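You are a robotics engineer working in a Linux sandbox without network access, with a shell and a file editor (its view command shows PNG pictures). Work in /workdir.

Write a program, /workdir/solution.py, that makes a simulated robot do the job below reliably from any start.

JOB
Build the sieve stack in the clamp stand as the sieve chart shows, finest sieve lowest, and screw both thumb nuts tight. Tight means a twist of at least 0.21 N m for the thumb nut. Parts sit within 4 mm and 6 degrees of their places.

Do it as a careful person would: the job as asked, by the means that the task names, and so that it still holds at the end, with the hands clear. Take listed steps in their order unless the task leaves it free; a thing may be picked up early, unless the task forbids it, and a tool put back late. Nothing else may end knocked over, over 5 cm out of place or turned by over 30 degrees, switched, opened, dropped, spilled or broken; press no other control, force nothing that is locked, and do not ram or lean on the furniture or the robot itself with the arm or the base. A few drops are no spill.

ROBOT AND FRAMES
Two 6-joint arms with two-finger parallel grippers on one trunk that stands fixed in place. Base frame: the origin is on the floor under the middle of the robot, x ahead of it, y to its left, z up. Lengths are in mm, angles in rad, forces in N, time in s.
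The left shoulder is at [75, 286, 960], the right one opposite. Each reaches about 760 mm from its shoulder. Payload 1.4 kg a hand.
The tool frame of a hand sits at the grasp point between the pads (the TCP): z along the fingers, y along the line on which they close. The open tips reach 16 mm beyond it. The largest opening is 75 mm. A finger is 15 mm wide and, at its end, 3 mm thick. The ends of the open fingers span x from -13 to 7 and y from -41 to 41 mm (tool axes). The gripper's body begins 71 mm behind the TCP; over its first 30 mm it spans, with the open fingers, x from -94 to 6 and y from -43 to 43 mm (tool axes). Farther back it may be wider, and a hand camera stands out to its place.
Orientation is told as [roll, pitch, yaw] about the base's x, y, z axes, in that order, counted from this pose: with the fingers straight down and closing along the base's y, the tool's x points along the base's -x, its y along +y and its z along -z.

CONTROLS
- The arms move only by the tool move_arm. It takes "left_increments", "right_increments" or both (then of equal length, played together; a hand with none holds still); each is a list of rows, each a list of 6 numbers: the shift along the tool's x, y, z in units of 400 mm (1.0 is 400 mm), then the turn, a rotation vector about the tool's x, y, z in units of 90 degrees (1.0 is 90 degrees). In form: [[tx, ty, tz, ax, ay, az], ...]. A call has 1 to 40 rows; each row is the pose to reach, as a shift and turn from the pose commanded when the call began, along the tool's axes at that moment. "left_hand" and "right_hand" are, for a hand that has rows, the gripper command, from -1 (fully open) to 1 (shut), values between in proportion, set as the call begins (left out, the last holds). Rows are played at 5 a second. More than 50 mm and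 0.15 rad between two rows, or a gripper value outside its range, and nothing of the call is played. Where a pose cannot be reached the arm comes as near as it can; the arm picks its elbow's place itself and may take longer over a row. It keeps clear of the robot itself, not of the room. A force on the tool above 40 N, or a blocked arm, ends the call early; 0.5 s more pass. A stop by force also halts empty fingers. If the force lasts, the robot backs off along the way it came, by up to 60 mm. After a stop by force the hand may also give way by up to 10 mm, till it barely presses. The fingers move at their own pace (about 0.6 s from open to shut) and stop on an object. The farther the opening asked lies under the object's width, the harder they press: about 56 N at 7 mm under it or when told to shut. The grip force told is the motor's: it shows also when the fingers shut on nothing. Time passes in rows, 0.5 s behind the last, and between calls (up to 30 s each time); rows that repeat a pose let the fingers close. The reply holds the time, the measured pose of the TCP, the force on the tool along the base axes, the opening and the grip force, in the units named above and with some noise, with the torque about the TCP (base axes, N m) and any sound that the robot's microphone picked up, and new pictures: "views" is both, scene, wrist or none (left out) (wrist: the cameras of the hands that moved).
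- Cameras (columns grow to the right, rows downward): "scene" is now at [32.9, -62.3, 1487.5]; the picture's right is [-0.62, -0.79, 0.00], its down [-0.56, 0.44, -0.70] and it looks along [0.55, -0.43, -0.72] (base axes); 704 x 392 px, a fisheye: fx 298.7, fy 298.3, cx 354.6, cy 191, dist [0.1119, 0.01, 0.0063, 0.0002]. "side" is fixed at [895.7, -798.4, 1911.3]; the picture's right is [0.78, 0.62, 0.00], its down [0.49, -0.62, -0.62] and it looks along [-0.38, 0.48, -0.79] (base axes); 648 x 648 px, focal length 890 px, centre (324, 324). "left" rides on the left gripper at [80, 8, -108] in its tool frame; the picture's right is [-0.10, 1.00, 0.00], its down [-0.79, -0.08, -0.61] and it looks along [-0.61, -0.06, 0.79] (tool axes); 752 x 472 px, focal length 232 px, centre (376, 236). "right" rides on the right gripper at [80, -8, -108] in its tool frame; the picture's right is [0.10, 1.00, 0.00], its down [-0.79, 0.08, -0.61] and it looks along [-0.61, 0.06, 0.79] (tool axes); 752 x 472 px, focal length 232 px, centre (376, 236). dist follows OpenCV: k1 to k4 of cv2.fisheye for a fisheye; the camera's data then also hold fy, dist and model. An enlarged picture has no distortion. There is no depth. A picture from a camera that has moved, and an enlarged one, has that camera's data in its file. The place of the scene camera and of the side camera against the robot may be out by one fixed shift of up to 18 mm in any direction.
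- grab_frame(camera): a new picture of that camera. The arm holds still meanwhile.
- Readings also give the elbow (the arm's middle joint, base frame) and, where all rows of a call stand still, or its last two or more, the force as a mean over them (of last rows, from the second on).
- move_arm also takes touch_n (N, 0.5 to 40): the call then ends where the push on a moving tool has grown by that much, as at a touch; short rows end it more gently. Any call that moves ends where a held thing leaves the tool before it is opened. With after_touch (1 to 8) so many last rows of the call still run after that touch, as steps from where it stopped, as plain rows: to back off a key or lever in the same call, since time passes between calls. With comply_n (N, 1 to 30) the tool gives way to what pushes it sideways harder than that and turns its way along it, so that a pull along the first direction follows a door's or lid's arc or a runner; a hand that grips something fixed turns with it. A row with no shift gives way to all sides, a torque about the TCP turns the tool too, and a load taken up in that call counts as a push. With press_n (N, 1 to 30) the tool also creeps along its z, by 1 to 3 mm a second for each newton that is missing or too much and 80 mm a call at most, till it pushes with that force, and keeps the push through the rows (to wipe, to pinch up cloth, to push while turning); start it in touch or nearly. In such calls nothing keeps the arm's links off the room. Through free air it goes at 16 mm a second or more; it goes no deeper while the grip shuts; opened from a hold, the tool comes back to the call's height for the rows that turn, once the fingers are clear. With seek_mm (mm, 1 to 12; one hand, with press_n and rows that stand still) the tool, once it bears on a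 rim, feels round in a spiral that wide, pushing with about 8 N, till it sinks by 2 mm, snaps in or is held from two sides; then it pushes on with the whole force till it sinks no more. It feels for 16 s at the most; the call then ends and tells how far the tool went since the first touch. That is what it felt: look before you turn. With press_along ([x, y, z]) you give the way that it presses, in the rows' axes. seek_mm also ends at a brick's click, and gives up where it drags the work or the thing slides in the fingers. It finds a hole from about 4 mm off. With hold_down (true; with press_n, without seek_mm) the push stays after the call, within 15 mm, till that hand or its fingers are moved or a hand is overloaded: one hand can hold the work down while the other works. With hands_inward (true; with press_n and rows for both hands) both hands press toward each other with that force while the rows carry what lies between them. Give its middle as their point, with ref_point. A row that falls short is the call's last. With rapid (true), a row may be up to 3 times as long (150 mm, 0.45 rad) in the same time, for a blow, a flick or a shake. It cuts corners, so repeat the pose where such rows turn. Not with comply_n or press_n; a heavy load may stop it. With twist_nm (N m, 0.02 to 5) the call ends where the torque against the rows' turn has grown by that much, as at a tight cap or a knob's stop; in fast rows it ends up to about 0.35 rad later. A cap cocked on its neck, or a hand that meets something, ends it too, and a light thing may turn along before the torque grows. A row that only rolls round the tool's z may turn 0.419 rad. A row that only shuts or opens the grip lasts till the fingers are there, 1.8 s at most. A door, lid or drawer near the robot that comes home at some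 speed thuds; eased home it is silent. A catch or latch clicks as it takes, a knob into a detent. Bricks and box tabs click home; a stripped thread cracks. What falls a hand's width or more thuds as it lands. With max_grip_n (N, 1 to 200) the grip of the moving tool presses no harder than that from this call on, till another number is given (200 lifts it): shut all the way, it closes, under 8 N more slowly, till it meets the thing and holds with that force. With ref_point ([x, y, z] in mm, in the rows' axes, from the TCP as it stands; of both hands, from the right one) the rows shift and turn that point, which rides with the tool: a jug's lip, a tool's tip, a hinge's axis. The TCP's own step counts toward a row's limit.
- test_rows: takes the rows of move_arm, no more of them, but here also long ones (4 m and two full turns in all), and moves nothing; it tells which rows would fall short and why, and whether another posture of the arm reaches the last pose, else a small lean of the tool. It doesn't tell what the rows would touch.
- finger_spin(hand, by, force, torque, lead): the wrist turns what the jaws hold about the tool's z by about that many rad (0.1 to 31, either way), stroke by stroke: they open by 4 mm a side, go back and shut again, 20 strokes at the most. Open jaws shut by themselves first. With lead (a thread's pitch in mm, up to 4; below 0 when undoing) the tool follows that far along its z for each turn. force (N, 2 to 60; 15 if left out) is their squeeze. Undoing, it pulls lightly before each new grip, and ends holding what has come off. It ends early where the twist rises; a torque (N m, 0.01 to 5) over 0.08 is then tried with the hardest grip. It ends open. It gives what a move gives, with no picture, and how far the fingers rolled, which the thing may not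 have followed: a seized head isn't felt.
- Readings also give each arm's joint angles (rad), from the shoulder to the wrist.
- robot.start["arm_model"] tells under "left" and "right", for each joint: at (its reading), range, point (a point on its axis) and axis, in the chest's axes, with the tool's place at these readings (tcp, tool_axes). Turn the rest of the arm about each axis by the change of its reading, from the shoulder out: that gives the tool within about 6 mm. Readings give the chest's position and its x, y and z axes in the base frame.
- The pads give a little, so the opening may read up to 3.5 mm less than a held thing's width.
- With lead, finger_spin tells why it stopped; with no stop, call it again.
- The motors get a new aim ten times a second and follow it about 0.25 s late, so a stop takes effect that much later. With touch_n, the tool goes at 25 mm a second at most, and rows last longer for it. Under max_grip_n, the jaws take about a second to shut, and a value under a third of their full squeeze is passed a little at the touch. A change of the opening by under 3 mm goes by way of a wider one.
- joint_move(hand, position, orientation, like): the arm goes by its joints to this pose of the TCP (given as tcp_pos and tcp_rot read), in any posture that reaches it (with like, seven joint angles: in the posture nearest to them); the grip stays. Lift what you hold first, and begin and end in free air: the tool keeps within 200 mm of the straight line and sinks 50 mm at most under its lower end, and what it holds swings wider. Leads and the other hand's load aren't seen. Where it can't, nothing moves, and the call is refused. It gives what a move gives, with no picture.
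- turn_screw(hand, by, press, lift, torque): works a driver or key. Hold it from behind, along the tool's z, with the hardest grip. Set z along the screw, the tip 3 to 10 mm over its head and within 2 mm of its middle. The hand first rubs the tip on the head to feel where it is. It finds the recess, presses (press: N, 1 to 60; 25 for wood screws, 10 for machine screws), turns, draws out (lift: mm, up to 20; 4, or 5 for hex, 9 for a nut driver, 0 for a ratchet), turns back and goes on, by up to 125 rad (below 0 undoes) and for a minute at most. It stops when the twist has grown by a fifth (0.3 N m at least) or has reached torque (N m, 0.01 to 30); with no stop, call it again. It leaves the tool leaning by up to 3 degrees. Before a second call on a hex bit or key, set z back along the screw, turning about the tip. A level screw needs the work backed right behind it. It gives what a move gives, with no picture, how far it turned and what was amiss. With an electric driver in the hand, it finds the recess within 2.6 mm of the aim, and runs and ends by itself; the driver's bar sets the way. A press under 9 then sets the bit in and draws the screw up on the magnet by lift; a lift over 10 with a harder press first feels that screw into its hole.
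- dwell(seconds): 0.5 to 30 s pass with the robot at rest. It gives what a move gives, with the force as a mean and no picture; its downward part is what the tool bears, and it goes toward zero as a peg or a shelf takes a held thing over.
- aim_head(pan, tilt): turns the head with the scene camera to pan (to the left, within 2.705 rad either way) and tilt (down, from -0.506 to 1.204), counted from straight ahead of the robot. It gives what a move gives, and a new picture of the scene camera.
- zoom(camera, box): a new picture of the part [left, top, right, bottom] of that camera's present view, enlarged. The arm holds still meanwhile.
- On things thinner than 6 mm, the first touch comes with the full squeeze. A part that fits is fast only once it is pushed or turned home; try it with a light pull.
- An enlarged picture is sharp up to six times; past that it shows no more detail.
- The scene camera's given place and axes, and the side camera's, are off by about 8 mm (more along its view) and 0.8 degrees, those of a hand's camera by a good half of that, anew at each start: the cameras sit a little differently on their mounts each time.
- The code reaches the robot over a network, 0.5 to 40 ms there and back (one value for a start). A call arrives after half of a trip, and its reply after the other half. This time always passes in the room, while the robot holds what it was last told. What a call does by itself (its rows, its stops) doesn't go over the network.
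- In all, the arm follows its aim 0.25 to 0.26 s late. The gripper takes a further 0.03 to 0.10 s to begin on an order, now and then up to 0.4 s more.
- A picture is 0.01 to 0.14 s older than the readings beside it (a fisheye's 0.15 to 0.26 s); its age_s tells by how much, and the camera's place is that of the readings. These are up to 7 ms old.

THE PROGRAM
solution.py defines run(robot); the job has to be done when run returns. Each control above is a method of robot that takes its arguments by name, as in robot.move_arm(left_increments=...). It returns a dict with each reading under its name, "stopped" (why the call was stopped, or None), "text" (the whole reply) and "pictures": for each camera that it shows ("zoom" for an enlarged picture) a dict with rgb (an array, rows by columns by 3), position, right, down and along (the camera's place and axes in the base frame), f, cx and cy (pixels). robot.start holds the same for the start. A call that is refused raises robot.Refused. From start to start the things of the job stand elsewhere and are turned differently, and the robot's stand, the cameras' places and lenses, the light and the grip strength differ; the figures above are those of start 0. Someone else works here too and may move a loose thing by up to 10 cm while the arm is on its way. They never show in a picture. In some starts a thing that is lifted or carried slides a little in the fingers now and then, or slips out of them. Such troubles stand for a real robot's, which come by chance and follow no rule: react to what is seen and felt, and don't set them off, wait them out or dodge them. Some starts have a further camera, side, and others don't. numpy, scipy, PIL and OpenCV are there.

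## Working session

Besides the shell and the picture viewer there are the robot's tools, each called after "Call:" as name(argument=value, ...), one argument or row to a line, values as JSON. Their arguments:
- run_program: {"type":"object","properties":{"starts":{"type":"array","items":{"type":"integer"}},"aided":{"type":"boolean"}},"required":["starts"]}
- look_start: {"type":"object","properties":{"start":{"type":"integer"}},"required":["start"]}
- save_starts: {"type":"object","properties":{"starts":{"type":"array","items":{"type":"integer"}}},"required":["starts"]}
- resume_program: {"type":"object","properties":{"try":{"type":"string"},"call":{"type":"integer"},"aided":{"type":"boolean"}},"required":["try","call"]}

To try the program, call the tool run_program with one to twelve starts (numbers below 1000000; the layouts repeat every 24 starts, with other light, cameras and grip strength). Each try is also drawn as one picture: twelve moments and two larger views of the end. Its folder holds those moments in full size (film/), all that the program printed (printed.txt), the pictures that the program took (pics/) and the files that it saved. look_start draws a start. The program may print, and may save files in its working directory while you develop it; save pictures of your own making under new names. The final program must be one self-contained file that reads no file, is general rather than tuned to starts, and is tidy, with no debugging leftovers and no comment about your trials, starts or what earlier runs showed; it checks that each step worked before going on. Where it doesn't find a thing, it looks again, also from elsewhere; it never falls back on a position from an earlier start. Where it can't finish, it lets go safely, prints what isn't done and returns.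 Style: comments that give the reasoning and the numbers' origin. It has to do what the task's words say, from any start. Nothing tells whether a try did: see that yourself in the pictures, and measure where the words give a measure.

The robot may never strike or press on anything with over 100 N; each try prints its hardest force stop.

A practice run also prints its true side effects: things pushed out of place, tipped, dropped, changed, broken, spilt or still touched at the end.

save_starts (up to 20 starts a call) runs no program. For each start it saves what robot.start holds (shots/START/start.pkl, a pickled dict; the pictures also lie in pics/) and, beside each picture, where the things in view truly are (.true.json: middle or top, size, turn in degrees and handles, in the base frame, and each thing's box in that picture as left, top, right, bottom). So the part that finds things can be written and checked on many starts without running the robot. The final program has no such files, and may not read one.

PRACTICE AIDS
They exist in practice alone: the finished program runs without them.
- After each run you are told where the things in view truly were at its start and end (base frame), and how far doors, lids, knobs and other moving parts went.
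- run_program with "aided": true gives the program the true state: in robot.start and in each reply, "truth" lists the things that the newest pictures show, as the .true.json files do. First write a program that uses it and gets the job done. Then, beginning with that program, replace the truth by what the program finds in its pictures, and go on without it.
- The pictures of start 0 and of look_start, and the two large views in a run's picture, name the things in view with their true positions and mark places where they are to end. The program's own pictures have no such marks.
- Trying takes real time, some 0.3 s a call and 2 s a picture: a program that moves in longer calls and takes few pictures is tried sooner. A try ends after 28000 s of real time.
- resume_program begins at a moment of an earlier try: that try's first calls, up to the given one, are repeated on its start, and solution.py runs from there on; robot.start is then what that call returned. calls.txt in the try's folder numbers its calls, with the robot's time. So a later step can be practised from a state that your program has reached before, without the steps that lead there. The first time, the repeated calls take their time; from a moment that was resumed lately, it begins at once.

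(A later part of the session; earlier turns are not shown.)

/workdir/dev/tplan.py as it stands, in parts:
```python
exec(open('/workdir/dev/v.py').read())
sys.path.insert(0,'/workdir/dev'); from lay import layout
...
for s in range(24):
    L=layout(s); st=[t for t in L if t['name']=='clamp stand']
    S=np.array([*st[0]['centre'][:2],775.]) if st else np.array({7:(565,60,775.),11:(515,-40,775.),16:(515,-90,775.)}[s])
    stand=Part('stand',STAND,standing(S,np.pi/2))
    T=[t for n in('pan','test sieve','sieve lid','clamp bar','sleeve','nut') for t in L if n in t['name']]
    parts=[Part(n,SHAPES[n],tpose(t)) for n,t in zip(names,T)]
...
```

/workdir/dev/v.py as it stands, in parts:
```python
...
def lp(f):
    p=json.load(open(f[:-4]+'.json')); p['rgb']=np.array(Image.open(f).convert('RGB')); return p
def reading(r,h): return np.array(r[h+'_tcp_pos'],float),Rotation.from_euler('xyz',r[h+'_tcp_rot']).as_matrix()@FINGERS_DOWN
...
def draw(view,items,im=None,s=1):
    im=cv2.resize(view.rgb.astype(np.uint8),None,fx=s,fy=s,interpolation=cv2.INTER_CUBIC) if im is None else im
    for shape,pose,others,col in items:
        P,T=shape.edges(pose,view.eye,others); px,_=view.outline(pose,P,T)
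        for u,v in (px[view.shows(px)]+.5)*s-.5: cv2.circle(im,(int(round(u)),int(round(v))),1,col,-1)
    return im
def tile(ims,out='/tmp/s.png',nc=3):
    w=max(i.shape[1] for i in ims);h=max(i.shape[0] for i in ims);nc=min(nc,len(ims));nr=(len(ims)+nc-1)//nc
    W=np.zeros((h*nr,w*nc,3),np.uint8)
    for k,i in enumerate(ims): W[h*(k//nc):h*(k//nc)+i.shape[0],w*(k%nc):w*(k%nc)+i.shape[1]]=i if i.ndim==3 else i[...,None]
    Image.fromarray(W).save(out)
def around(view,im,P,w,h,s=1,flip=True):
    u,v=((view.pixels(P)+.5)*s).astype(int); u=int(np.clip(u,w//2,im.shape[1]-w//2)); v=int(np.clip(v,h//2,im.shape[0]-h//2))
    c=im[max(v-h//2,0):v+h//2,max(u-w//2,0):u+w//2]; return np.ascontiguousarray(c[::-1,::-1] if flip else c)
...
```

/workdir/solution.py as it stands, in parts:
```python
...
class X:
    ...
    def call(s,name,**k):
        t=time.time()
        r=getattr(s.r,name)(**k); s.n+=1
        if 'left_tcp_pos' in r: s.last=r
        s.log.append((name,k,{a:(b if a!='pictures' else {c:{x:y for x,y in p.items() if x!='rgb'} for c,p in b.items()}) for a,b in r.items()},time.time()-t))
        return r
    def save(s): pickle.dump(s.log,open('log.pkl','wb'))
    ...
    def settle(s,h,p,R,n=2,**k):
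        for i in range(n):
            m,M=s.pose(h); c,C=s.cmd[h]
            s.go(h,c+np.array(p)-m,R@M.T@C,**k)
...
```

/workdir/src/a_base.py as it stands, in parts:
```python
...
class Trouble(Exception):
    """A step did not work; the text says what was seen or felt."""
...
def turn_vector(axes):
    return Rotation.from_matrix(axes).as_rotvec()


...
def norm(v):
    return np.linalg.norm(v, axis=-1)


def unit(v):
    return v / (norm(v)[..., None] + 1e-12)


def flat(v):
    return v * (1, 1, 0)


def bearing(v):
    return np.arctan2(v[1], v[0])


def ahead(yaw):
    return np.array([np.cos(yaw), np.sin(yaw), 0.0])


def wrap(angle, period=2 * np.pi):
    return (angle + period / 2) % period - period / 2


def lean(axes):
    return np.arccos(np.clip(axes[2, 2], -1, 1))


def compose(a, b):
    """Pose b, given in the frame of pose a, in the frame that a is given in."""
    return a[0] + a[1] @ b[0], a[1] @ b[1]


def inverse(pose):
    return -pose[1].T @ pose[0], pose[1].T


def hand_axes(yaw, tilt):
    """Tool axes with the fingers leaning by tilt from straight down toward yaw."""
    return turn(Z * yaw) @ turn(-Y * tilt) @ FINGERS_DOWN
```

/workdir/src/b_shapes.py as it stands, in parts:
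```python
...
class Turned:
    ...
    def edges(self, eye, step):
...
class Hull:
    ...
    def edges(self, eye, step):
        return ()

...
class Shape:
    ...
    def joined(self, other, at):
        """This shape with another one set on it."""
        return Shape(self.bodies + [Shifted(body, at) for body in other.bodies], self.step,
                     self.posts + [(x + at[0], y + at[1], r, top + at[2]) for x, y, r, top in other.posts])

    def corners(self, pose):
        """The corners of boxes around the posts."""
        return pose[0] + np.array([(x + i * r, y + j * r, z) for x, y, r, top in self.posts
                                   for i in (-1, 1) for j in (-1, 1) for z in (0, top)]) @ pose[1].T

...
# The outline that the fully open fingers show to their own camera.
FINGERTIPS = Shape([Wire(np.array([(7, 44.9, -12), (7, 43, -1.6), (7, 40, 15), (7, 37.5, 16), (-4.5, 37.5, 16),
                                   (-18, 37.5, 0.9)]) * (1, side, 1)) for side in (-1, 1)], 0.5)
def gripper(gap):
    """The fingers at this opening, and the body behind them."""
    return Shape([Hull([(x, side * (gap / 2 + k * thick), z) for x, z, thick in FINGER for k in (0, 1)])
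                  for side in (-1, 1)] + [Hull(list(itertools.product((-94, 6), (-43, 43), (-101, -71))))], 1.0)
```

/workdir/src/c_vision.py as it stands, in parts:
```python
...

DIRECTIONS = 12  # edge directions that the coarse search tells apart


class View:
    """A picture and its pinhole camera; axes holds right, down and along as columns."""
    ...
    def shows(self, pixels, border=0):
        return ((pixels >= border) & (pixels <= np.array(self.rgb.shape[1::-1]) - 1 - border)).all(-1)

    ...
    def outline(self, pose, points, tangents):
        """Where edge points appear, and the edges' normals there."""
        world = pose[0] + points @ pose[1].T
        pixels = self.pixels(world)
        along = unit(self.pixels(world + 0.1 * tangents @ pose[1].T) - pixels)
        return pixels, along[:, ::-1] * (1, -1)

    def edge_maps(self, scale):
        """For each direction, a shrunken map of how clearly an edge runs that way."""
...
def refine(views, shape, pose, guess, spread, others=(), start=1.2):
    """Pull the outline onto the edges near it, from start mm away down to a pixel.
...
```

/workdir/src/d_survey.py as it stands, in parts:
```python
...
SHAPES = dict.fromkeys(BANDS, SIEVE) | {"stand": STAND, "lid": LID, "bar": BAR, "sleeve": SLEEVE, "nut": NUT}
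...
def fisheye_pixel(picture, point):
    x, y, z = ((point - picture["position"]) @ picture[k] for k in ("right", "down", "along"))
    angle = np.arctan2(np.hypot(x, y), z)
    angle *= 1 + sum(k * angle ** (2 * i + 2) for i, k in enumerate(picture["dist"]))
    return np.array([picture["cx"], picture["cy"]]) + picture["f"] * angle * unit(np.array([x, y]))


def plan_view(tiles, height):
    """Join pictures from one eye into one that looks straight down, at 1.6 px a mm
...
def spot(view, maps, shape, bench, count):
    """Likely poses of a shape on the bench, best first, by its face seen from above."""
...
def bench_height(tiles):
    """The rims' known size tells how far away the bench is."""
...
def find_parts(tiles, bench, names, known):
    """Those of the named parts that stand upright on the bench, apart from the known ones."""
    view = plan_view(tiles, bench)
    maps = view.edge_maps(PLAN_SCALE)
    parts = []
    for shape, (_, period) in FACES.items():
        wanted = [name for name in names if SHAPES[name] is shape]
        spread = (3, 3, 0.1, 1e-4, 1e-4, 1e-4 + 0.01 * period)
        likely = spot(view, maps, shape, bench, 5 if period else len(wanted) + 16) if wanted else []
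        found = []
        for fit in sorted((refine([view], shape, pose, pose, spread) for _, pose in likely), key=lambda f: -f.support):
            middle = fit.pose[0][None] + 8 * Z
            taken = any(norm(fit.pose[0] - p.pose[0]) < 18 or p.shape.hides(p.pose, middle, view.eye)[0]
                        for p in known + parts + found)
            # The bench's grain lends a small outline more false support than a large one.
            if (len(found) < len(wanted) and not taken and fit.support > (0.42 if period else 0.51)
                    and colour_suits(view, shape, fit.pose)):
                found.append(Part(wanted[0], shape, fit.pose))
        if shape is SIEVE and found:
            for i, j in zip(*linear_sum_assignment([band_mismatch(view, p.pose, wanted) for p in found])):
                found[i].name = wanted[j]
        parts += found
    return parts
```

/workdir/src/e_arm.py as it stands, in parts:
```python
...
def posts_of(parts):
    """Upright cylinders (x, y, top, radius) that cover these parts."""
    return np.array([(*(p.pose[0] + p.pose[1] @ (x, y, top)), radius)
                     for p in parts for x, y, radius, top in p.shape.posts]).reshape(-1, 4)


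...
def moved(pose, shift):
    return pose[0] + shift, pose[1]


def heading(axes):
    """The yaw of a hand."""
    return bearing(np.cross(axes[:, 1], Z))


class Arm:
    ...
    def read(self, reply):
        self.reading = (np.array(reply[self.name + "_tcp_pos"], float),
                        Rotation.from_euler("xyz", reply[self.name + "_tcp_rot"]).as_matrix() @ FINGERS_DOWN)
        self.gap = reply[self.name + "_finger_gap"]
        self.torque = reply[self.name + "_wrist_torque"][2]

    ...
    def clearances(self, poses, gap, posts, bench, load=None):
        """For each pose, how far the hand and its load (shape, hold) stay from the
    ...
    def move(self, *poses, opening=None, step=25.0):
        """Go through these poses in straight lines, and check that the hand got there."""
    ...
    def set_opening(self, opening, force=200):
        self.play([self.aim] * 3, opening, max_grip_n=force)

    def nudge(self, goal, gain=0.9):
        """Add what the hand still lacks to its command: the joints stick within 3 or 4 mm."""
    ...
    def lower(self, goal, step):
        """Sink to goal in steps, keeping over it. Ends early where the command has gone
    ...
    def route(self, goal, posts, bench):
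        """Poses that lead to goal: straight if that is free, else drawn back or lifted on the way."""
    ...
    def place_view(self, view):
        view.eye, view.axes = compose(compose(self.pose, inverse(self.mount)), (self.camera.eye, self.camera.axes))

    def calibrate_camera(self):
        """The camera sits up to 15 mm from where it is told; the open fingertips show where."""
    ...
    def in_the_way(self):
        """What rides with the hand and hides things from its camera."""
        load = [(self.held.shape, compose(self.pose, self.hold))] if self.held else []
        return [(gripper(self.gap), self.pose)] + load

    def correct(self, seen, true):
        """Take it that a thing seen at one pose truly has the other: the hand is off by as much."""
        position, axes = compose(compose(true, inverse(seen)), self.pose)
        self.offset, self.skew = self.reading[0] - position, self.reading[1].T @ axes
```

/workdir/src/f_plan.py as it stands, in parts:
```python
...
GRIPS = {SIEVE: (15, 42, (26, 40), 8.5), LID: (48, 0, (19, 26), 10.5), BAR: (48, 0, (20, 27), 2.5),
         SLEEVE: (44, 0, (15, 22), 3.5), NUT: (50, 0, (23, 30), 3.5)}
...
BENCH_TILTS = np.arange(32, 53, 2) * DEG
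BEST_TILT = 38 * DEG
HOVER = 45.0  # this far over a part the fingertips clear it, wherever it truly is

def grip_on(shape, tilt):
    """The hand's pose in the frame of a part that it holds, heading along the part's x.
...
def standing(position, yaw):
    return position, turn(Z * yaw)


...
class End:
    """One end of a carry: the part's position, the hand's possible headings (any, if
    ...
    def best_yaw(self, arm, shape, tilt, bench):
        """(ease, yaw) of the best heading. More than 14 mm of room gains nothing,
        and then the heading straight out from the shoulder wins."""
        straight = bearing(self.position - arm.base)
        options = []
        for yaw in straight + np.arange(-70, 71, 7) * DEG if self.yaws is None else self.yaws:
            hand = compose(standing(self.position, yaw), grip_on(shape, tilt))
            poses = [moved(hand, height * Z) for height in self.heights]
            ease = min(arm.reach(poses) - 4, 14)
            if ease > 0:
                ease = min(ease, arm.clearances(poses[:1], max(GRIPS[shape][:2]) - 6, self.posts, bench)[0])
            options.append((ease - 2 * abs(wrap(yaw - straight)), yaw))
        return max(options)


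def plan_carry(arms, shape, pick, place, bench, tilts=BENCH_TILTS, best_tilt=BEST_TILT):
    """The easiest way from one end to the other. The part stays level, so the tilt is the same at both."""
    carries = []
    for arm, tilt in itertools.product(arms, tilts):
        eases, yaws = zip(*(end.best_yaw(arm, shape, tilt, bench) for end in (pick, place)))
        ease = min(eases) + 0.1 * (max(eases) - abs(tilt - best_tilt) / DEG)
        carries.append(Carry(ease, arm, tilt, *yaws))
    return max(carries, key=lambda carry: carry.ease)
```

```bash
cd /workdir && python3 - <<'EOF'
p='src/f_plan.py'; s=open(p).read()
s=s.replace("ease = min(ease, arm.clearances(poses[:1], max(GRIPS[shape][:2]) - 6, self.posts, bench)[0])","ease = min(ease, 1.6 * arm.clearances(poses[:1], max(GRIPS[shape][:2]) - 6, self.posts, bench)[0])")
open(p,'w').write(s)
EOF
cat > src/g_job.py <<'EOF'
# ---------------------------------------------------------------------------
# The job.
# ---------------------------------------------------------------------------

# Each part's seat in the stand's frame, in the chart's order.
SEATS = ([(name, (PLATE_TOP + level * PITCH) * Z) for level, name in enumerate(BANDS)]
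         + [("lid", LID_SEAT * Z), ("bar", BAR_SEAT * Z)]
         + [(name, x * X + z * Z) for name, z in (("sleeve", SLEEVE_SEAT), ("nut", THREAD_START))
            for x in (-ROD_X, ROD_X)])

# How far over its seat a part is still engaged with what is under it.
ENGAGED = {SIEVE: SPIGOT, LID: SPIGOT, BAR: ROD_TOP - BAR_SEAT, SLEEVE: ROD_TOP - SLEEVE_SEAT,
           NUT: ROD_TOP - THREAD_START}

ENOUGH_SUPPORT = 0.42  # an outline laid on mere clutter finds edges along a third of its length


class Job:
    def __init__(self, robot):
        self.robot = robot
        self.arms = [Arm(robot, "left"), Arm(robot, "right")]
        self.working = None  # the arm that is not parked
        self.bench = None
        self.stand = None  # its shape grows with each part that is fitted
        self.loose = []
        self.spots = []  # where parts have stood: places that surely are bench
        self.at_stand = {}  # each arm's offset and skew when it last saw the stand
        self.to_fit = list(SEATS)

    # -- getting about --

    def posts(self, without=None):
        return posts_of([p for p in [self.stand, *self.loose] if p and p is not without])

    def travel(self, arm, goal, opening=None):
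        if self.working not in (None, arm):
            self.park(self.working)
        self.working = arm
        arm.move(*arm.route(goal, self.posts(), self.bench or 0), opening=opening)

    def park(self, arm):
        """Beside the shoulder, out of the head camera's view and of the other arm's way."""
        pose = np.array([170, 450 * arm.side, 1000]) - arm.offset, hand_axes(54 * DEG * arm.side, 0)
        self.travel(arm, pose, None if arm.held else WIDEST)
        self.working = None

    # -- looking --

    def survey(self):
        """Find the stand and all parts that are not yet fitted."""
        for arm in self.arms:
            self.park(arm)
        picture = self.robot.aim_head(pan=-0.12, tilt=0.95)["pictures"]["scene"]
        tiles = []
        for x, y in itertools.product((380, 600), (300, 40, -220, -480)):
            middle = np.clip(fisheye_pixel(picture, np.array([x, y, BENCH_HEIGHTS.mean()])), 66,
                             np.array(picture["rgb"].shape[1::-1]) - 66)
            box = np.r_[middle - 65, middle + 65].astype(int).tolist()
            tiles.append(View.of(self.robot.zoom(camera="scene", box=box)["pictures"]["zoom"]))
        self.bench = self.bench or bench_height(tiles)
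        if not self.stand:
            self.stand, = find_parts(tiles, self.bench, ["stand"], [])
        self.loose = find_parts(tiles, self.bench, [name for name, _ in self.to_fit], [self.stand])
        self.spots += [p.pose[0] for p in self.loose if p.shape is SIEVE]

    def hiding(self, arm, part):
        """What may hide a part from the hand's camera."""
        return arm.in_the_way() + [(p.shape, p.pose) for p in [self.stand, *self.loose]
                                   if p is not part and norm(p.pose[0] - part.pose[0]) < 150]

    def sight_part(self, arm, part, reach):
        """Look at a loose part and bring the hand's pose and the part's into agreement."""
        view = arm.view(part.shape.corners(part.pose), reach)
        grain = max(0.45 * part.shape.step, reach / 30)
        angle = (1 + reach / 10) * DEG
        fit = locate([view], part.shape, part.pose, reach, angle, angle * (part.shape is BAR),
                     self.hiding(arm, part), grain * (1 + (part.shape is BAR)))
        if fit.support < ENOUGH_SUPPORT:
            raise Trouble(f"the {part.name} is not where it was seen before")
        # Height, tilt and up to 12 mm sideways are the arm's errors; more means that the part lies elsewhere.
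        shift = flat(fit.pose[0] - part.pose[0])
        part.pose = standing(part.pose[0] + unit(shift) * max(0, norm(shift) - 12), bearing(fit.pose[1][:, 0]))
        arm.correct(fit.pose, part.pose)

    def sight_stand(self, arm, reach, points=None):
        """Look at the stand, or at these points of it, and correct the hand's pose by it."""
        stand = self.stand
        view = arm.view(stand.shape.corners(stand.pose) if points is None else points, reach + 5)
        angle = reach / 6 * DEG
        fit = locate([view], stand.shape, stand.pose, reach, angle, angle, self.hiding(arm, stand), 0.6 + reach / 20)
        if fit.support < ENOUGH_SUPPORT:
            raise Trouble(f"the {arm.name} hand's camera does not find the stand")
        arm.correct(fit.pose, stand.pose)
        arm.place_view(view)
        self.at_stand[arm] = arm.offset, arm.skew
        return view

    def sight_load(self, arm, reach, view=None):
        """See how the part lies in the fingers."""
        part, pose = arm.held, compose(arm.pose, arm.hold)
        low, high = GRIPS[part.shape][2]
        if not low < arm.gap < high:
            arm.held = None
            raise Trouble(f"the {part.name} is not in the fingers, which read {arm.gap:.0f} mm")
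        view = view or arm.view(part.shape.corners(pose), reach + 3)
        fit = locate([view], part.shape, pose, reach, reach * DEG, reach / 3 * DEG * (part.shape is BAR),
                     [(gripper(arm.gap), arm.pose), (self.stand.shape, self.stand.pose)], 0.45 * part.shape.step)
        if fit.support < ENOUGH_SUPPORT:
            raise Trouble(f"the {part.name} does not lie in the fingers as it was taken")
        arm.hold = compose(inverse(arm.pose), fit.pose)

    def meet_stand(self, arm):
        """A first look at the stand, from so far that no error of the arm matters."""
        facing = self.facing()
        self.travel(arm, (self.stand.pose[0] - 150 * ahead(facing) + 150 * Z, hand_axes(facing, 50 * DEG)))
        self.sight_stand(arm, 45)
        self.sight_stand(arm, 12)

    def facing(self):
        """The heading that goes in between the rods."""
        return wrap(bearing(self.stand.pose[1][:, 1]), np.pi)

    # -- carrying --

    def pick(self, carry, part):
        arm, shape = carry.arm, part.shape
        free, holding, _, _ = GRIPS[shape]
        grip = grip_on(shape, carry.tilt)
        part.pose = standing(part.pose[0], carry.pick_yaw)

        def over(height):
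            return moved(compose(part.pose, grip), height * Z)

        if arm not in self.at_stand:
            self.meet_stand(arm)
        self.travel(arm, over(HOVER + 10), free)
        self.sight_part(arm, part, 25)
        arm.settle(over(28), 1.5, 4)
        self.sight_part(arm, part, 7)
        arm.lower(over(10), 10)
        arm.settle(over(0), 1.2, 1.2)
        self.sight_part(arm, part, 5)
        arm.settle(over(0), 1.2, 1.2)
        arm.set_opening(holding)
        self.loose.remove(part)
        arm.held, arm.hold = part, compose(inverse(arm.pose), part.pose)
        arm.move(over(HOVER + 10), step=12)
        self.sight_load(arm, 6)

    def bring_over(self, arm, seat, height, tolerance):
        """Hold the part level over its seat, judging both in the same picture."""
        for _ in range(5):
            arm.settle(compose(moved(seat, height * Z), inverse(arm.hold)), 0.7 * tolerance, 1.5)
            miss = self.sight_fit(arm, seat)
            if norm(miss[:2]) < tolerance:
                return
        raise Trouble(f"the {arm.held.name} does not come to rest over its seat")

    def sight_fit(self, arm, seat):
        """How far the held part is from its seat."""
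        shape = arm.held.shape
        points = np.r_[shape.corners(seat), shape.corners(compose(arm.pose, arm.hold)),
                       [self.stand.pose[0] * (1, 1, 0) + seat[0] * Z + x * self.stand.pose[1][:, 0] for x in (-ROD_X, ROD_X)]]
        self.sight_load(arm, 3, self.sight_stand(arm, 7, points))
        return compose(arm.pose, arm.hold)[0] - seat[0]

    def set_on_stand(self, carry, position, engaged):
        arm, part = carry.arm, carry.arm.held
        seat = standing(position, carry.place_yaw)

        def over(height):
            return compose(moved(seat, height * Z), inverse(arm.hold))

        arm.offset, arm.skew = self.at_stand[arm]
        back = -70 * ahead(self.facing())
        self.travel(arm, moved(over(engaged + 20), back))
        self.sight_load(arm, 6, self.sight_stand(arm, 20))
        arm.settle(moved(over(engaged + 16), back), 3, 4)
        arm.nudge(over(engaged + 14), 1)
        self.sight_fit(arm, seat)
        self.bring_over(arm, seat, engaged + 4, 1.0)
        arm.lower(over(0), 4)
        miss = self.sight_fit(arm, seat)
        if norm(miss) > 3:
            raise Trouble(f"the {part.name} stops {norm(miss):.0f} mm from its seat")
        part.pose = compose(arm.pose, arm.hold)
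        arm.set_opening(GRIPS[part.shape][0])
        arm.held = None
        arm.nudge(moved(arm.pose, 35 * Z), 1)
        return part

    def fit_part(self, name, at):
        shape, position = SHAPES[name], compose(self.stand.pose, (at, LEVEL))[0]
        engaged = ENGAGED[shape]
        yaws = self.facing() + np.arange(-24, 25, 4) * DEG if shape is SIEVE else None
        seat = End(position, yaws, (engaged + 9, 0), self.posts())
        options = [(plan_carry(self.arms, shape, self.end_at(p), seat, self.bench), p) for p in self.loose if p.name == name]
        if not options:
            raise Trouble(f"the {name} is not to be seen")
        carry, part = max(options, key=lambda option: option[0].ease)
        self.pick(carry, part)
        self.set_on_stand(carry, position, engaged)
        self.stand.shape = self.stand.shape.joined(shape, at)
        carry.arm.nudge(moved(carry.arm.pose, -90 * ahead(self.facing())), 1)

    def end_at(self, part):
        along = bearing(part.pose[1][:, 0])
        return End(part.pose[0], (along, along + np.pi) if part.shape is BAR else None, (0, HOVER), self.posts(part))

    def prepare(self):
        self.survey()
        for arm in self.arms:
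            arm.calibrate_camera()


EOF
cat > dev/harness.py <<'EOF'
# ---- development harness (never part of the final program) ----
import pickle, io, traceback, time, os
from PIL import Image
np.set_printoptions(precision=1, suppress=True, linewidth=200, legacy='1.25')
G = globals()
SHN = {id(G[k]): k for k in ('SIEVE','LID','BAR','SLEEVE','NUT','STAND','FINGERTIPS')}
class Spy:
    def __init__(s, robot, n=0):
        s.r = robot; s.n = n; s.start = robot.start; s.Refused = robot.Refused; s.truth = robot.start.get('truth'); s.t = 0; s.last = {}
    def __getattr__(s, name):
        def call(**k):
            s.n += 1; r = getattr(s.r, name)(**k)
            if r.get('truth') and r.get('pictures'): s.truth = r['truth']
            s.t = r.get('t', s.t)
            if 'left_tcp_pos' in r: s.last = r
            odd = [x for x in r if 'reach' in x or 'sound' in x or 'heard' in x]
            if r.get('stopped') or odd: print(f'  !! {s.n}', r.get('stopped'), [(x[:40], str(r[x])[:80]) for x in odd])
            return r
        return call
SPY = None
def _draw(view, shape, pose, others, im=None, col=(0,255,255)):
    im = np.ascontiguousarray(view.rgb.astype(np.uint8)).copy() if im is None else im
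    P, T = shape.edges(pose, view.eye, others); px, _ = view.outline(pose, P, T)
    for u, v in px[view.shows(px)]: cv2.circle(im, (int(round(u)), int(round(v))), 1, col, -1)
    return im
class _P(pickle.Pickler):
    def persistent_id(s, o):
        if o is SPY: return 'SPY'
        if id(o) in SHN: return SHN[id(o)]
        if isinstance(o, type) and G.get(o.__name__) is o and o.__module__ == Job.__module__: return o.__name__
    def reducer_override(s, o):
        if not isinstance(o, type) and type(o).__module__ == Job.__module__: return (object.__new__, (type(o),), {k: v for k, v in o.__dict__.items() if k != 'smooth'})
        return NotImplemented
class _U(pickle.Unpickler):
    def persistent_load(s, k): return G[k]
def dump(o, f):
    with open(f, 'wb') as h: _P(h).dump(o)
def load(f): return _U(open(f, 'rb')).load()
_locate = locate; _last = [None, None]; FITS = []
def locate(views, shape, guess, reach, tilt=2*DEG, yaw=0.0, others=(), grain=0.8):
    t0 = time.time(); fit = _locate(views, shape, guess, reach, tilt, yaw, others, grain); v = views[0]
    nm = SHN.get(id(shape), 'ASM')
    at = np.zeros(3) if nm not in ('ASM', 'STAND') else Z * np.clip(v.eye[2] - 50 - guess[0][2], 0, 240)
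    print(f'  {SPY.n} {nm} r{reach:g} s{fit.support:.2f} d', fit.pose[0] + fit.pose[1] @ at - guess[0] - guess[1] @ at, 'a', turn_vector(fit.pose[1] @ guess[1].T) / DEG, f'{time.time()-t0:.1f}s')
    im = _draw(v, shape, fit.pose, others, _last[1] if _last[0] == SPY.n else None, (255,0,255) if _last[0] == SPY.n else (0,255,255)); _last[:] = SPY.n, im
    Image.fromarray(im[::-1, ::-1]).save(f'f{SPY.n:04d}.jpg', quality=80)
    FITS.append((SPY.n, [(w.eye, w.axes, w.f, w.centre, int(w.rgb.astype(np.int64).sum())) for w in views], shape, guess, reach, tilt, yaw, others, grain, fit))
    return fit
def tr(names, near):
    C = [t for t in SPY.truth or [] if any(n in t['name'] for n in names)]
    return min(C, key=lambda t: norm(np.array(t['centre']) - near)) if C else None
def wrap_method(cls, name, before=None, after=None):
    f = getattr(cls, name, None)
    if f is None: return
    def g(s, *a, **k):
        if before: before(s, *a, **k)
        r = f(s, *a, **k)
        if after: after(s, r, *a, **k)
        return r
    setattr(cls, name, g)
def _fit_after(job, miss, arm, seat, *a):
    p = compose(arm.pose, arm.hold); nm = arm.held.name.split()[-1]
    t = tr(['test sieve' if nm == 'sieve' else nm], p[0]); s = tr(['clamp stand'], p[0]); extra = ''
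    if t and s:
        T = np.array(t['centre'], float) - t['size'][2] / 2 * Z - np.array([*s['centre'][:2], 775]); extra = f"true {T - (seat[0] - job.stand.pose[0])} tilt {t.get('tilt')} stand {s['centre'][:2]} {s['yaw']} {s.get('tilt')}"
    print(f'  {SPY.n} miss', miss, f'lean {lean(p[1])/DEG:.1f} gap {arm.gap}', extra)
wrap_method(Job, 'sight_fit', after=_fit_after)
wrap_method(Job, 'pick', before=lambda j, c, p: print(f'{SPY.n} t={SPY.t:.0f} PICK {p.name}', p.pose[0], f'{c.arm.name} tilt {c.tilt/DEG:.0f} yaw {c.pick_yaw/DEG:.0f}/{c.place_yaw/DEG:.0f} ease {c.ease:.0f}'),
            after=lambda j, r, c, p: print(f'  held gap {c.arm.gap} hold', c.arm.hold[0], 'offset', c.arm.offset, 'skew', turn_vector(c.arm.skew) / DEG))
wrap_method(Job, 'survey', after=lambda j, r, *a, **k: print(SPY.n, 'survey', len(j.loose), 'of', len(j.to_fit), 'bench', round(j.bench, 1), j.stand.pose[0]))
wrap_method(Arm, 'lower', after=lambda a, r, goal, *x, **k: print(f'  {SPY.n} lowered', a.pose[0] - goal[0], 'cmd', a.aim[0] - a.reading[0]))
def checkpoint(job):
    dump(job, f'state{SPY.n:04d}.pkl'); print(f'== checkpoint {SPY.n}')
def run(robot):
    global SPY
    SPY = Spy(robot, RESUME[1] if RESUME else 0)
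    try:
        main(load(f'/workdir/runs/{RESUME[0]}/state{RESUME[1]:04d}.pkl') if RESUME else None)
    except Exception: print(traceback.format_exc()[-900:])
    dump(FITS, 'fits.pkl'); print('calls', SPY.n, 't', SPY.t)
EOF
cat > dev/m1.py <<'EOF'
def main(job):
    if job is None:
        job = Job(SPY); job.prepare()
    for k in range(8):
        name, at = job.to_fit[0]
        if name == 'bar': break
        try: job.fit_part(name, at)
        except Trouble as e:
            print('TROUBLE', e)
            if 'not where' not in str(e): raise
            job.working.nudge(moved(job.working.pose, 40 * Z)); job.survey(); job.fit_part(name, at)
        job.to_fit.pop(0); checkpoint(job)
        if k == 2: break
EOF
cat > dev/b.sh <<'EOF'
#!/bin/bash
# dev/b.sh MAIN [RUN CALL]: builds a development solution.py
cd /workdir; { cat src/*.py dev/harness.py; if [ -n "$2" ]; then echo "RESUME = ('$2', $3)"; else echo "RESUME = None"; fi; cat dev/$1.py; } > solution.py; python3 -m py_compile solution.py
EOF
chmod +x dev/b.sh; dev/b.sh m1
```

```text
(no output)
```

Call:
run_program(
  starts=[0],
  aided=true,
)

```text
start 0: the program ran to its end; ended at 111 s after 87 calls; force stops 0; side effects: none; picture: runs/015_start0/film.png
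truly, at the start (base frame, mm): sieve pan middle [571.0, 13.0, 790.0], turned -97.0 degrees; test sieve middle [424.0, 1.0, 790.0], turned -14.0 degrees; test sieve middle [468.0, -374.0, 790.0], turned -65.0 degrees; test sieve middle [527.0, 103.0, 790.0], turned -38.0 degrees; test sieve middle [457.0, -93.0, 790.0], turned -123.0 degrees; test sieve middle [560.0, -290.0, 790.0], turned -87.0 degrees; test sieve middle [417.0, 94.0, 790.0], turned -76.0 degrees; sieve lid middle [449.0, -494.0, 786.0], turned 25.0 degrees; clamp bar middle [396.0, -223.0, 781.0], turned -85.0 degrees; spacer sleeve middle [403.0, -387.0, 783.0], turned -10.0 degrees; spacer sleeve middle [494.0, -4.0, 783.0], turned -66.0 degrees; thumb nut middle [491.0, -290.0, 782.0], turned -104.0 degrees; thumb nut middle [598.0, -370.0, 782.0], turned -17.0 degrees; clamp stand middle [565.0, -140.0, 898.0], turned -90.0 degrees
truly, at the end (base frame, mm): sieve pan middle [566.0, -140.0, 804.0], turned -122.0 degrees; test sieve middle [566.0, -139.0, 828.0], turned -43.0 degrees; test sieve middle [468.0, -374.0, 790.0], turned -65.0 degrees; test sieve middle [527.0, 103.0, 790.0], turned -38.0 degrees; test sieve middle [457.0, -93.0, 790.0], turned -123.0 degrees; test sieve middle [560.0, -290.0, 790.0], turned -87.0 degrees; test sieve middle [417.0, 94.0, 790.0], turned -76.0 degrees; sieve lid middle [449.0, -494.0, 786.0], turned 25.0 degrees; clamp bar middle [396.0, -223.0, 781.0], turned -85.0 degrees; spacer sleeve middle [403.0, -387.0, 783.0], turned -10.0 degrees; spacer sleeve middle [494.0, -4.0, 783.0], turned -66.0 degrees; thumb nut middle [491.0, -290.0, 782.0], turned -104.0 degrees; thumb nut middle [598.0, -370.0, 782.0], turned -17.0 degrees; clamp stand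 middle [565.0, -140.0, 898.0], turned -90.0 degrees; sieve chart middle [695.0, -256.0, 803.0], turned -89.0 degrees; low spot switch middle [830.0, -199.0, 840.0], turned to 18.0 degrees (shut -18.0, open 18.0)
truly, parts that move: low spot switch turns from -18 (shut) to 18 (open) degrees: 18 at the start, 18 to 18 on the way, 18 at the end
1 -2.6 10.3] lean 1.4 gap 35.2 true [ 3. -3. 10.] tilt 1 stand [565.0, -140.0] -90.0 0
  42 STAND r7 s0.64 d [-0.2 -0.1 -0.2] a [-0.1 -0.  -0.1] 0.2s
  42 SIEVE r3 s0.76 d [ 0. -0. -0.] a [ 0.  -0.1 -0. ] 0.1s
  42 miss [ 0.  -0.5  9.4] lean 0.2 gap 35.6 true [ 1. -0.  9.] tilt 0 stand [565.0, -140.0] -90.0 0
  47 lowered [-0.3 -0.3 -0.2] cmd [ 1.9  1.  -4.6]
  48 STAND r7 s0.63 d [ 0.1 -1.  -1.2] a [-0.1 -0.  -0.2] 0.1s
  48 SIEVE r3 s0.75 d [ 0.  -0.  -0.1] a [ 0.  -0.1  0. ] 0.1s
  48 miss [-0.2  0.4  0.3] lean 0.1 gap 35.8 true [ 1. -0.  0.] tilt 0 stand [565.0, -140.0] -90.0 0
== checkpoint 51
51 t=65 PICK 0.125 mm sieve [420.9  -5.1 778.4] right tilt 38 yaw 39/7 ease 15
  53 SIEVE r25 s0.55 d [-0.7  0.1  3.3] a [1.1 0.2 0. ] 0.2s
  56 SIEVE r7 s0.55 d [ 0.3 -0.2  0.1] a [ 0.  -0.3  0. ] 0.1s
  58 lowered [-0.8  1.  -1.5] cmd [ 2.1  1.1 -1.4]
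  61 SIEVE r5 s0.65 d [-0.5  0.4 -0.4] a [-0.1 -0.   0. ] 0.1s
  69 SIEVE r6 s0.74 d [1.3 0.1 0.3] a [-0.5 -0.7  0. ] 0.2s
  held gap 34.3 hold [17.5 -0.7 20.2] offset [ 4.   7.9 -4. ] skew [ 1.4  0.3 -0.2]
  71 ASM r20 s0.67 d [-0.1 -2.   1.2] a [ 0.1 -1.6  0. ] 0.7s
  71 SIEVE r6 s0.67 d [ 0.1 -0.  -0.3] a [-0.2  0.3 -0. ] 0.2s
  76 ASM r7 s0.59 d [1.2 0.4 1.9] a [ 0.2  1.5 -0.2] 0.2s
  76 SIEVE r3 s0.76 d [ 0.3 -0.1 -0. ] a [ 0.  -1.1 -0. ] 0.1s
  76 miss [ 5.2 -0.3 23.7] lean 3.8 gap 35.0 true [ 5. -0. 24.] tilt 4 stand [565.0, -140.0] -90.0 0
  79 ASM r7 s0.58 d [-0.4  0.3  0.1] a [-0.1  0.2 -0.1] 0.2s
  79 SIEVE r3 s0.74 d [-0.1  0.   0. ] a [ 0.  -0.2 -0. ] 0.1s
  79 miss [ 0.8 -0.5  9.7] lean 1.3 gap 35.0 true [ 1. -0.  9.] tilt 1 stand [565.0, -140.0] -90.0 0
  83 lowered [-0.1  0.4  0.4] cmd [ 0.5  0.4 -5.2]
  84 ASM r7 s0.63 d [-0.4  0.2 -0.3] a [0.  0.2 0. ] 0.2s
  84 SIEVE r3 s0.72 d [-0. -0. -0.] a [ 0.  -0.2 -0. ] 0.1s
  84 miss [ 0.2 -0.   0.1] lean 0.4 gap 35.1 true [ 1. -0.  0.] tilt 0 stand [565.0, -140.0] -90.0 0
== checkpoint 87
TROUBLE the 0.25 mm sieve is not to be seen
Traceback (most recent call last):
  File "solution.py", line 1200, in run
    main(load(f'/workdir/runs/{RESUME[0]}/state{RESUME[1]:04d}.pkl') if RESUME else None)
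    ~~~~^^^^^^^^^^^^^^^^^^^^^^^^^^^^^^^^^^^^^^^^^^^^^^^^^^^^^^^^^^^^^^^^^^^^^^^^^^^^^^^^^
  File "solution.py", line 1210, in main
    try: job.fit_part(name, at)
         ~~~~~~~~~~~~^^^^^^^^^^
  File "solution.py", line 1106, in fit_part
    raise Trouble(f"the {name} is not to be seen")
<run_path>.Trouble: the 0.25 mm sieve is not to be seen

calls 87 t 110.9
```

```bash
cd /workdir && head -24 runs/015_start0/printed.txt | cut -c1-150; ls runs/015_start0 | head -50 | tr '\n' ' '; cat > /tmp/t.py <<'EOF'
exec(open('/workdir/dev/v.py').read())
F=sorted(glob.glob('runs/015_start0/pics/*zoom.png'))[:8]
T=[View.of(lp(f)) for f in F]; b=bench_height(T); st=find_parts(T,b,['stand'],[]); parts=find_parts(T,b,[n for n,_ in SEATS],st)
v=plan_view(T,b); maps=v.edge_maps(PLAN_SCALE)
for sc,pose in spot(v,maps,SIEVE,b,12):
    f=refine([v],SIEVE,pose,pose,(3,3,.1,1e-4,1e-4,1e-4)); print(round(sc,2),f.pose[0],round(f.support,2))
im=draw(v,[(p.shape,p.pose,(),(0,255,255)) for p in parts+st]); tile([im[:,300:1560]])
EOF
python3 /tmp/t.py
```

```text
11 survey 12 of 13 bench 778.4 [ 561.8 -147.9  778.4]
  12 FINGERTIPS r20 s0.95 d [ 2.  -2.6  7.6] a [ 0.1 -0.   0. ] 0.1s
  13 FINGERTIPS r20 s0.84 d [-1.  -0.5  3.9] a [-0.1  0.2  0.3] 0.1s
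13 t=8 PICK pan [568.9   5.8 778.4] right tilt 38 yaw 31/7 ease 15
  15 STAND r45 s0.71 d [ 6.5  8.2 -7.2] a [ 0.8 -0.3  1.6] 1.9s
  16 STAND r12 s0.69 d [-0.1 -0.2 -0.1] a [0.  0.2 0.3] 0.6s
  18 SIEVE r25 s0.62 d [-2.9  6.8  3.6] a [ 0.3 -0.4 -0. ] 0.2s
  22 SIEVE r7 s0.60 d [-0.2  1.1  0.7] a [-0.1  0.   0. ] 0.1s
  25 lowered [-0.   0.2 -1.2] cmd [ 0.7  1.3 -2.4]
  28 SIEVE r5 s0.67 d [ 0.3 -0.2 -0.6] a [-0.1  0.   0. ] 0.1s
  31 SIEVE r6 s0.76 d [ 0.9 -0.1  0.8] a [ 0.  -0.3  0. ] 0.2s
  held gap 35.2 hold [17.7 -0.  20.8] offset [ 2.9  9.5 -3.9] skew [1.9 0.4 0.7]
  33 STAND r20 s0.62 d [0.9 2.1 0.7] a [-0.5 -1.1 -0.1] 0.6s
  33 SIEVE r6 s0.74 d [ 0.1 -0.1 -0.2] a [-0.1  0.1  0. ] 0.2s
  37 STAND r7 s0.61 d [-1.4  3.1  2.5] a [ 0.1  1.3 -0.7] 0.2s
  37 SIEVE r3 s0.79 d [0.  0.1 0. ] a [ 0.1 -0.2 -0. ] 0.1s
  37 miss [ 6.2 -3.3 18.8] lean 2.2 gap 35.2 true [ 6. -3. 19.] tilt 2 stand [565.0, -140.0] -90.0 0
  39 STAND r7 s0.63 d [-1.   2.8  0.2] a [-0.1  0.2  0.1] 0.2s
  39 SIEVE r3 s0.76 d [-0.2 -0.   0. ] a [-0. -0.  0.] 0.1s
  39 miss [ 2.1 -2.6 10.3] lean 1.4 gap 35.2 true [ 3. -3. 10.] tilt 1 stand [565.0, -140.0] -90.0 0
  42 STAND r7 s0.64 d [-0.2 -0.1 -0.2] a [-0.1 -0.  -0.1] 0.2s
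  42 SIEVE r3 s0.76 d [ 0. -0. -0.] a [ 0.  -0.1 -0. ] 0.1s
  42 miss [ 0.  -0.5  9.4] lean 0.2 gap 35.6 true [ 1. -0.  9.] tilt 0 stand [565.0, -140.0] -90.0 0
  47 lowered [-0.3 -0.3 -0.2] cmd [ 1.9  1.  -4.6]
calls.txt f0012.jpg f0013.jpg f0015.jpg f0016.jpg f0018.jpg f0022.jpg f0028.jpg f0031.jpg f0033.jpg f0037.jpg f0039.jpg f0042.jpg f0048.jpg f0053.jpg f0056.jpg f0061.jpg f0069.jpg f0071.jpg f0076.jpg f0079.jpg f0084.jpg film film.png fits.pkl pics printed.txt solution.py state0051.pkl state0087.pkl 0.7 [524.47  97.27 778.36] 0.74
0.68 [413.84  88.73 778.36] 0.75
0.67 [420.88  -5.1  778.36] 0.72
0.64 [568.92   5.82 778.36] 0.64
0.64 [ 454.28 -100.66  778.36] 0.71
0.6 [ 550.32 -144.12  778.36] 0.42
0.59 [ 557.32 -299.66  778.36] 0.59
0.58 [ 465.16 -384.61  778.37] 0.5
0.57 [549.13   5.4  778.36] 0.3
0.56 [406.08  -5.37 778.36] 0.37
0.54 [506.69  93.2  778.36] 0.31
0.52 [401.93  85.76 778.36] 0.38
```

View /tmp/s.png

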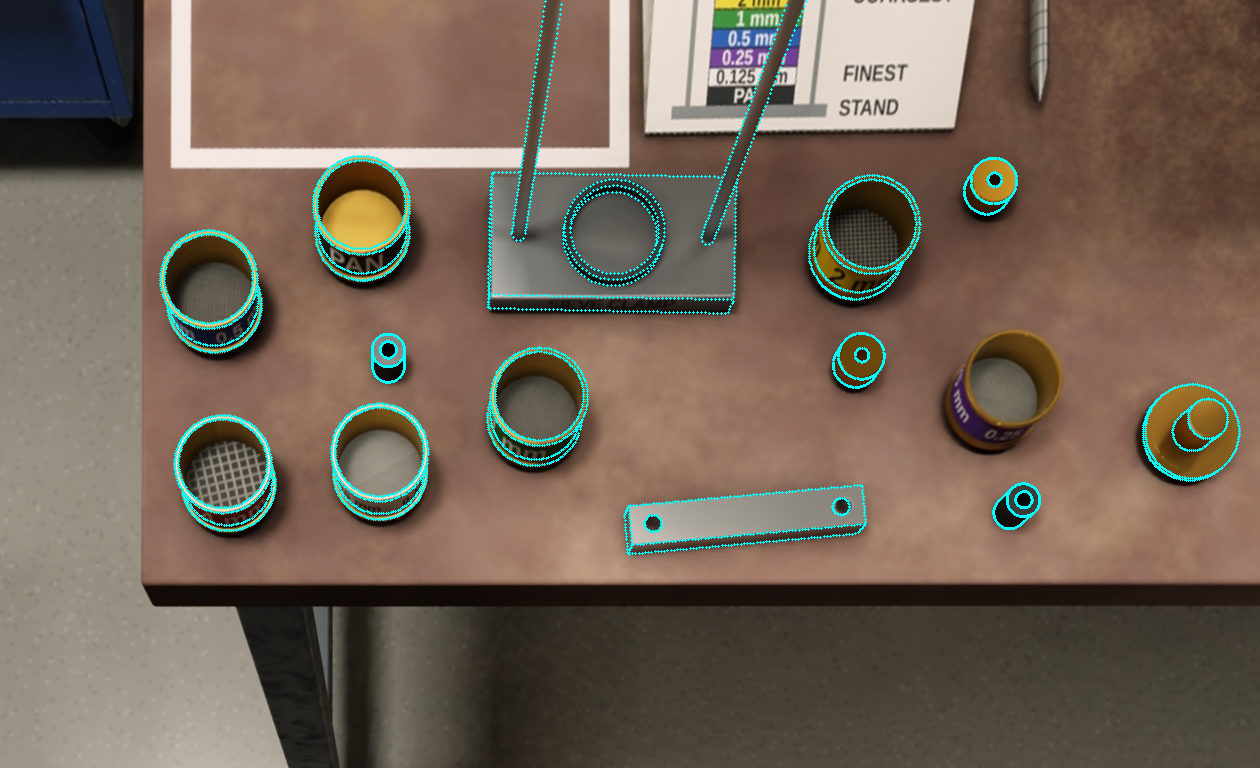

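```bash
cd /workdir && python3 - <<'EOF'
p='src/d_survey.py'; s=open(p).read()
s=s.replace('''            # The bench's grain lends a small outline more false support than a large one.
            if (len(found) < len(wanted) and not taken and fit.support > (0.42 if period else 0.51)''','''            if (len(found) < len(wanted) and not taken and fit.support > ENOUGH_SUPPORT''')
open(p,'w').write(s)
p='src/c_vision.py'; s=open(p).read()
s=s.replace('''tells apart
''','''tells apart
ENOUGH_SUPPORT = 0.42  # an outline laid on mere clutter finds edges along a third of its length
''',1)
open(p,'w').write(s)
p='src/f_plan.py'; s=open(p).read()
s=s.replace('''BEST_TILT = 38 * DEG
''','''LEVEL_TILTS = np.arange(74, 91, 2) * DEG
''').replace("tilts=BENCH_TILTS, best_tilt=BEST_TILT):","tilts=BENCH_TILTS):").replace("abs(tilt - best_tilt)","abs(tilt - tilts[3])")
open(p,'w').write(s)
p='src/g_job.py'; s=open(p).read()
s=s.replace('''
ENOUGH_SUPPORT = 0.42  # an outline laid on mere clutter finds edges along a third of its length
''','')
s=s.replace("norm(p.pose[0] - part.pose[0]) < 150","norm(flat(p.pose[0] - part.pose[0])) < 150")
a=s.index("    def pick(self"); b=s.index("    def bring_over")
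s=s[:a]+'''    def pick(self, carry, part):
        arm, shape = carry.arm, part.shape
        free, holding, _, _ = GRIPS[shape]
        grip = grip_on(shape, carry.tilt)
        part.pose = standing(part.pose[0], carry.pick_yaw)
        # A level hand comes in along the bar, from beyond its end, and sees it from below.
        approach = -1.8 * ahead(carry.pick_yaw) if carry.tilt in LEVEL_TILTS else Z

        def before(distance):
            return moved(compose(part.pose, grip), distance * approach)

        if arm not in self.at_stand:
            self.meet_stand(arm)
        self.travel(arm, before(HOVER + 10), free)
        if approach is not Z:
            self.sight_stand(arm, 25)
        self.sight_part(arm, part, 25 if approach is Z else 8)
        arm.settle(before(28), 1.5, 4)
        self.sight_part(arm, part, 7)
        arm.nudge(before(12))
        arm.settle(before(0), 1.2, 1.2)
        self.sight_part(arm, part, 5)
        arm.settle(before(0), 1.2, 1.2)
        arm.set_opening(holding)
        self.loose.remove(part)
        arm.held, arm.hold = part, compose(inverse(arm.pose), part.pose)
        arm.nudge(moved(before(0), (HOVER + 15) * Z), 1)
        self.sight_load(arm, 6)

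'''+s[b:]
a=s.index("    def set_on_stand"); b=s.index("    def end_at")
s=s[:a]+'''    def set_on_stand(self, carry, position, engaged):
        arm, part = carry.arm, carry.arm.held
        seat = standing(position, carry.place_yaw)

        def over(height):
            return compose(moved(seat, height * Z), inverse(arm.hold))

        arm.offset, arm.skew = self.at_stand[arm]
        back = -(40 if carry.tilt in LEVEL_TILTS else 70) * ahead(self.facing())
        self.travel(arm, moved(over(engaged + 22), back))
        self.sight_load(arm, 6, self.sight_stand(arm, 20))
        arm.settle(moved(over(engaged + 15), back), 3, 4)
        arm.nudge(over(engaged + 13), 1)
        self.sight_fit(arm, seat)
        self.bring_over(arm, seat, engaged + 4, 1.0)
        arm.lower(over(0), 4)
        miss = self.sight_fit(arm, seat)
        if norm(miss) > 3:
            raise Trouble(f"the {part.name} stops {norm(miss):.0f} mm from its seat")
        self.release(arm)

    def release(self, arm):
        """Let go and draw back: up out of a sieve, and along the fingers from all else."""
        part = arm.held
        part.pose = compose(arm.pose, arm.hold)
        self.loose.append(part)
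        arm.set_opening(GRIPS[part.shape][0])
        arm.held = None
        arm.settle(moved(arm.pose, (LIFT_OUT if part.shape is SIEVE else 6) * Z), 4, 4)
        arm.nudge(moved(arm.pose, -85 * ahead(heading(arm.pose[1]))), 1)

    def check_seated(self, arm, part, at):
        """With the hand clear, see that the part sits on its seat, and count it to the stand."""
        seat = standing(compose(self.stand.pose, (at, LEVEL))[0], bearing(part.pose[1][:, 0]))
        view = self.sight_stand(arm, 10, self.around(part.shape, seat))
        fit = locate([view], part.shape, seat, 5, 6 * DEG, 0, self.hiding(arm, part), 0.45 * part.shape.step)
        if fit.support < ENOUGH_SUPPORT or norm(fit.pose[0] - seat[0]) > 3.5 or lean(fit.pose[1]) > 5 * DEG:
            raise Trouble(f"the {part.name} does not sit on its seat")
        self.loose.remove(part)
        self.stand.shape = self.stand.shape.joined(part.shape, at)

    def fit_part(self, name, at):
        shape, position = SHAPES[name], compose(self.stand.pose, (at, LEVEL))[0]
        candidates = [p for p in self.loose if p.name == name]
        if not candidates:
            raise Trouble(f"the {name} is not to be seen")
        if shape is BAR:
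            part = candidates[0]
            carry = self.lay_on_knob(part, position)
        else:
            yaws = self.facing() + np.arange(-24, 25, 4) * DEG if shape is SIEVE else None
            seat = End(position, yaws, (ENGAGED[shape] + 13, 0, LIFT_OUT * (shape is SIEVE)), self.posts())
            carry, part = max(((plan_carry(self.arms, shape, self.end_at(p), seat, self.bench), p) for p in candidates),
                              key=lambda option: option[0].ease)
        self.pick(carry, part)
        self.set_on_stand(carry, position, ENGAGED[shape])
        self.check_seated(carry.arm, part, at)

    def lay_on_knob(self, bar, position):
        """Only a nearly level hand can hold the bar along the rods' line over their tips, and
        such a hand cannot reach down to the bench. So the bar is first laid on the lid's knob,
        across the rods' line. Returns the carry from there onto the rods."""
        posts, facing = self.posts(bar), self.facing()
        heights = ENGAGED[BAR] + 15, 0
        rods = End(position, (facing - 90 * DEG, facing + 90 * DEG), heights, posts)
        options = []
        for yaw in facing + np.arange(-40, 41, 10) * DEG:
            options.append((plan_carry(self.arms, BAR, self.end_at(bar), End(position, [yaw], (15, 0), posts), self.bench),
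                            plan_carry(self.arms, BAR, End(position, [yaw], heights, posts), rods, self.bench, LEVEL_TILTS)))
        lay, thread = max(options, key=lambda pair: min(carry.ease for carry in pair))
        self.pick(lay, bar)
        self.set_on_stand(lay, position, 0)
        return thread

'''+s[b:]
a=s.index("    def sight_fit"); b=s.index("    def set_on_stand")
s=s[:a]+'''    def around(self, shape, seat):
        """Points of a part on its seat, and of both rods at that height."""
        rods = self.stand.pose[0] + np.outer((-ROD_X, ROD_X), self.stand.pose[1][:, 0])
        return np.r_[shape.corners(seat), flat(rods) + seat[0] * Z]

    def sight_fit(self, arm, seat):
        """How far the held part is from its seat."""
        shape = arm.held.shape
        points = np.r_[self.around(shape, seat), shape.corners(compose(arm.pose, arm.hold))]
        self.sight_load(arm, 3, self.sight_stand(arm, 7, points))
        return compose(arm.pose, arm.hold)[0] - seat[0]

'''+s[b:]
open(p,'w').write(s)
EOF
cat > dev/m1.py <<'EOF'
def main(job):
    if job is None:
        job = Job(SPY); job.prepare()
    while job.to_fit:
        name, at = job.to_fit[0]
        try: job.fit_part(name, at)
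        except Trouble as e:
            print('TROUBLE', e)
            if 'not where' not in str(e): raise
            job.working.nudge(moved(job.working.pose, 40 * Z)); job.survey(); job.fit_part(name, at)
        job.to_fit.pop(0); checkpoint(job)
EOF
python3 - <<'EOF'
p='/workdir/dev/harness.py'; s=open(p).read()
s=s.replace("G = globals()\n","G = globals()\n_print = print; _log = open('log.txt', 'w')\ndef print(*a, **k):\n    _print(*a, file=_log, flush=True)\n    t = str(a[0])\n    if not t.startswith(('  ', '==')) and ' PICK ' not in t: _print(*a)\n")
open(p,'w').write(s)
EOF
dev/b.sh m1
```

```text
(no output)
```

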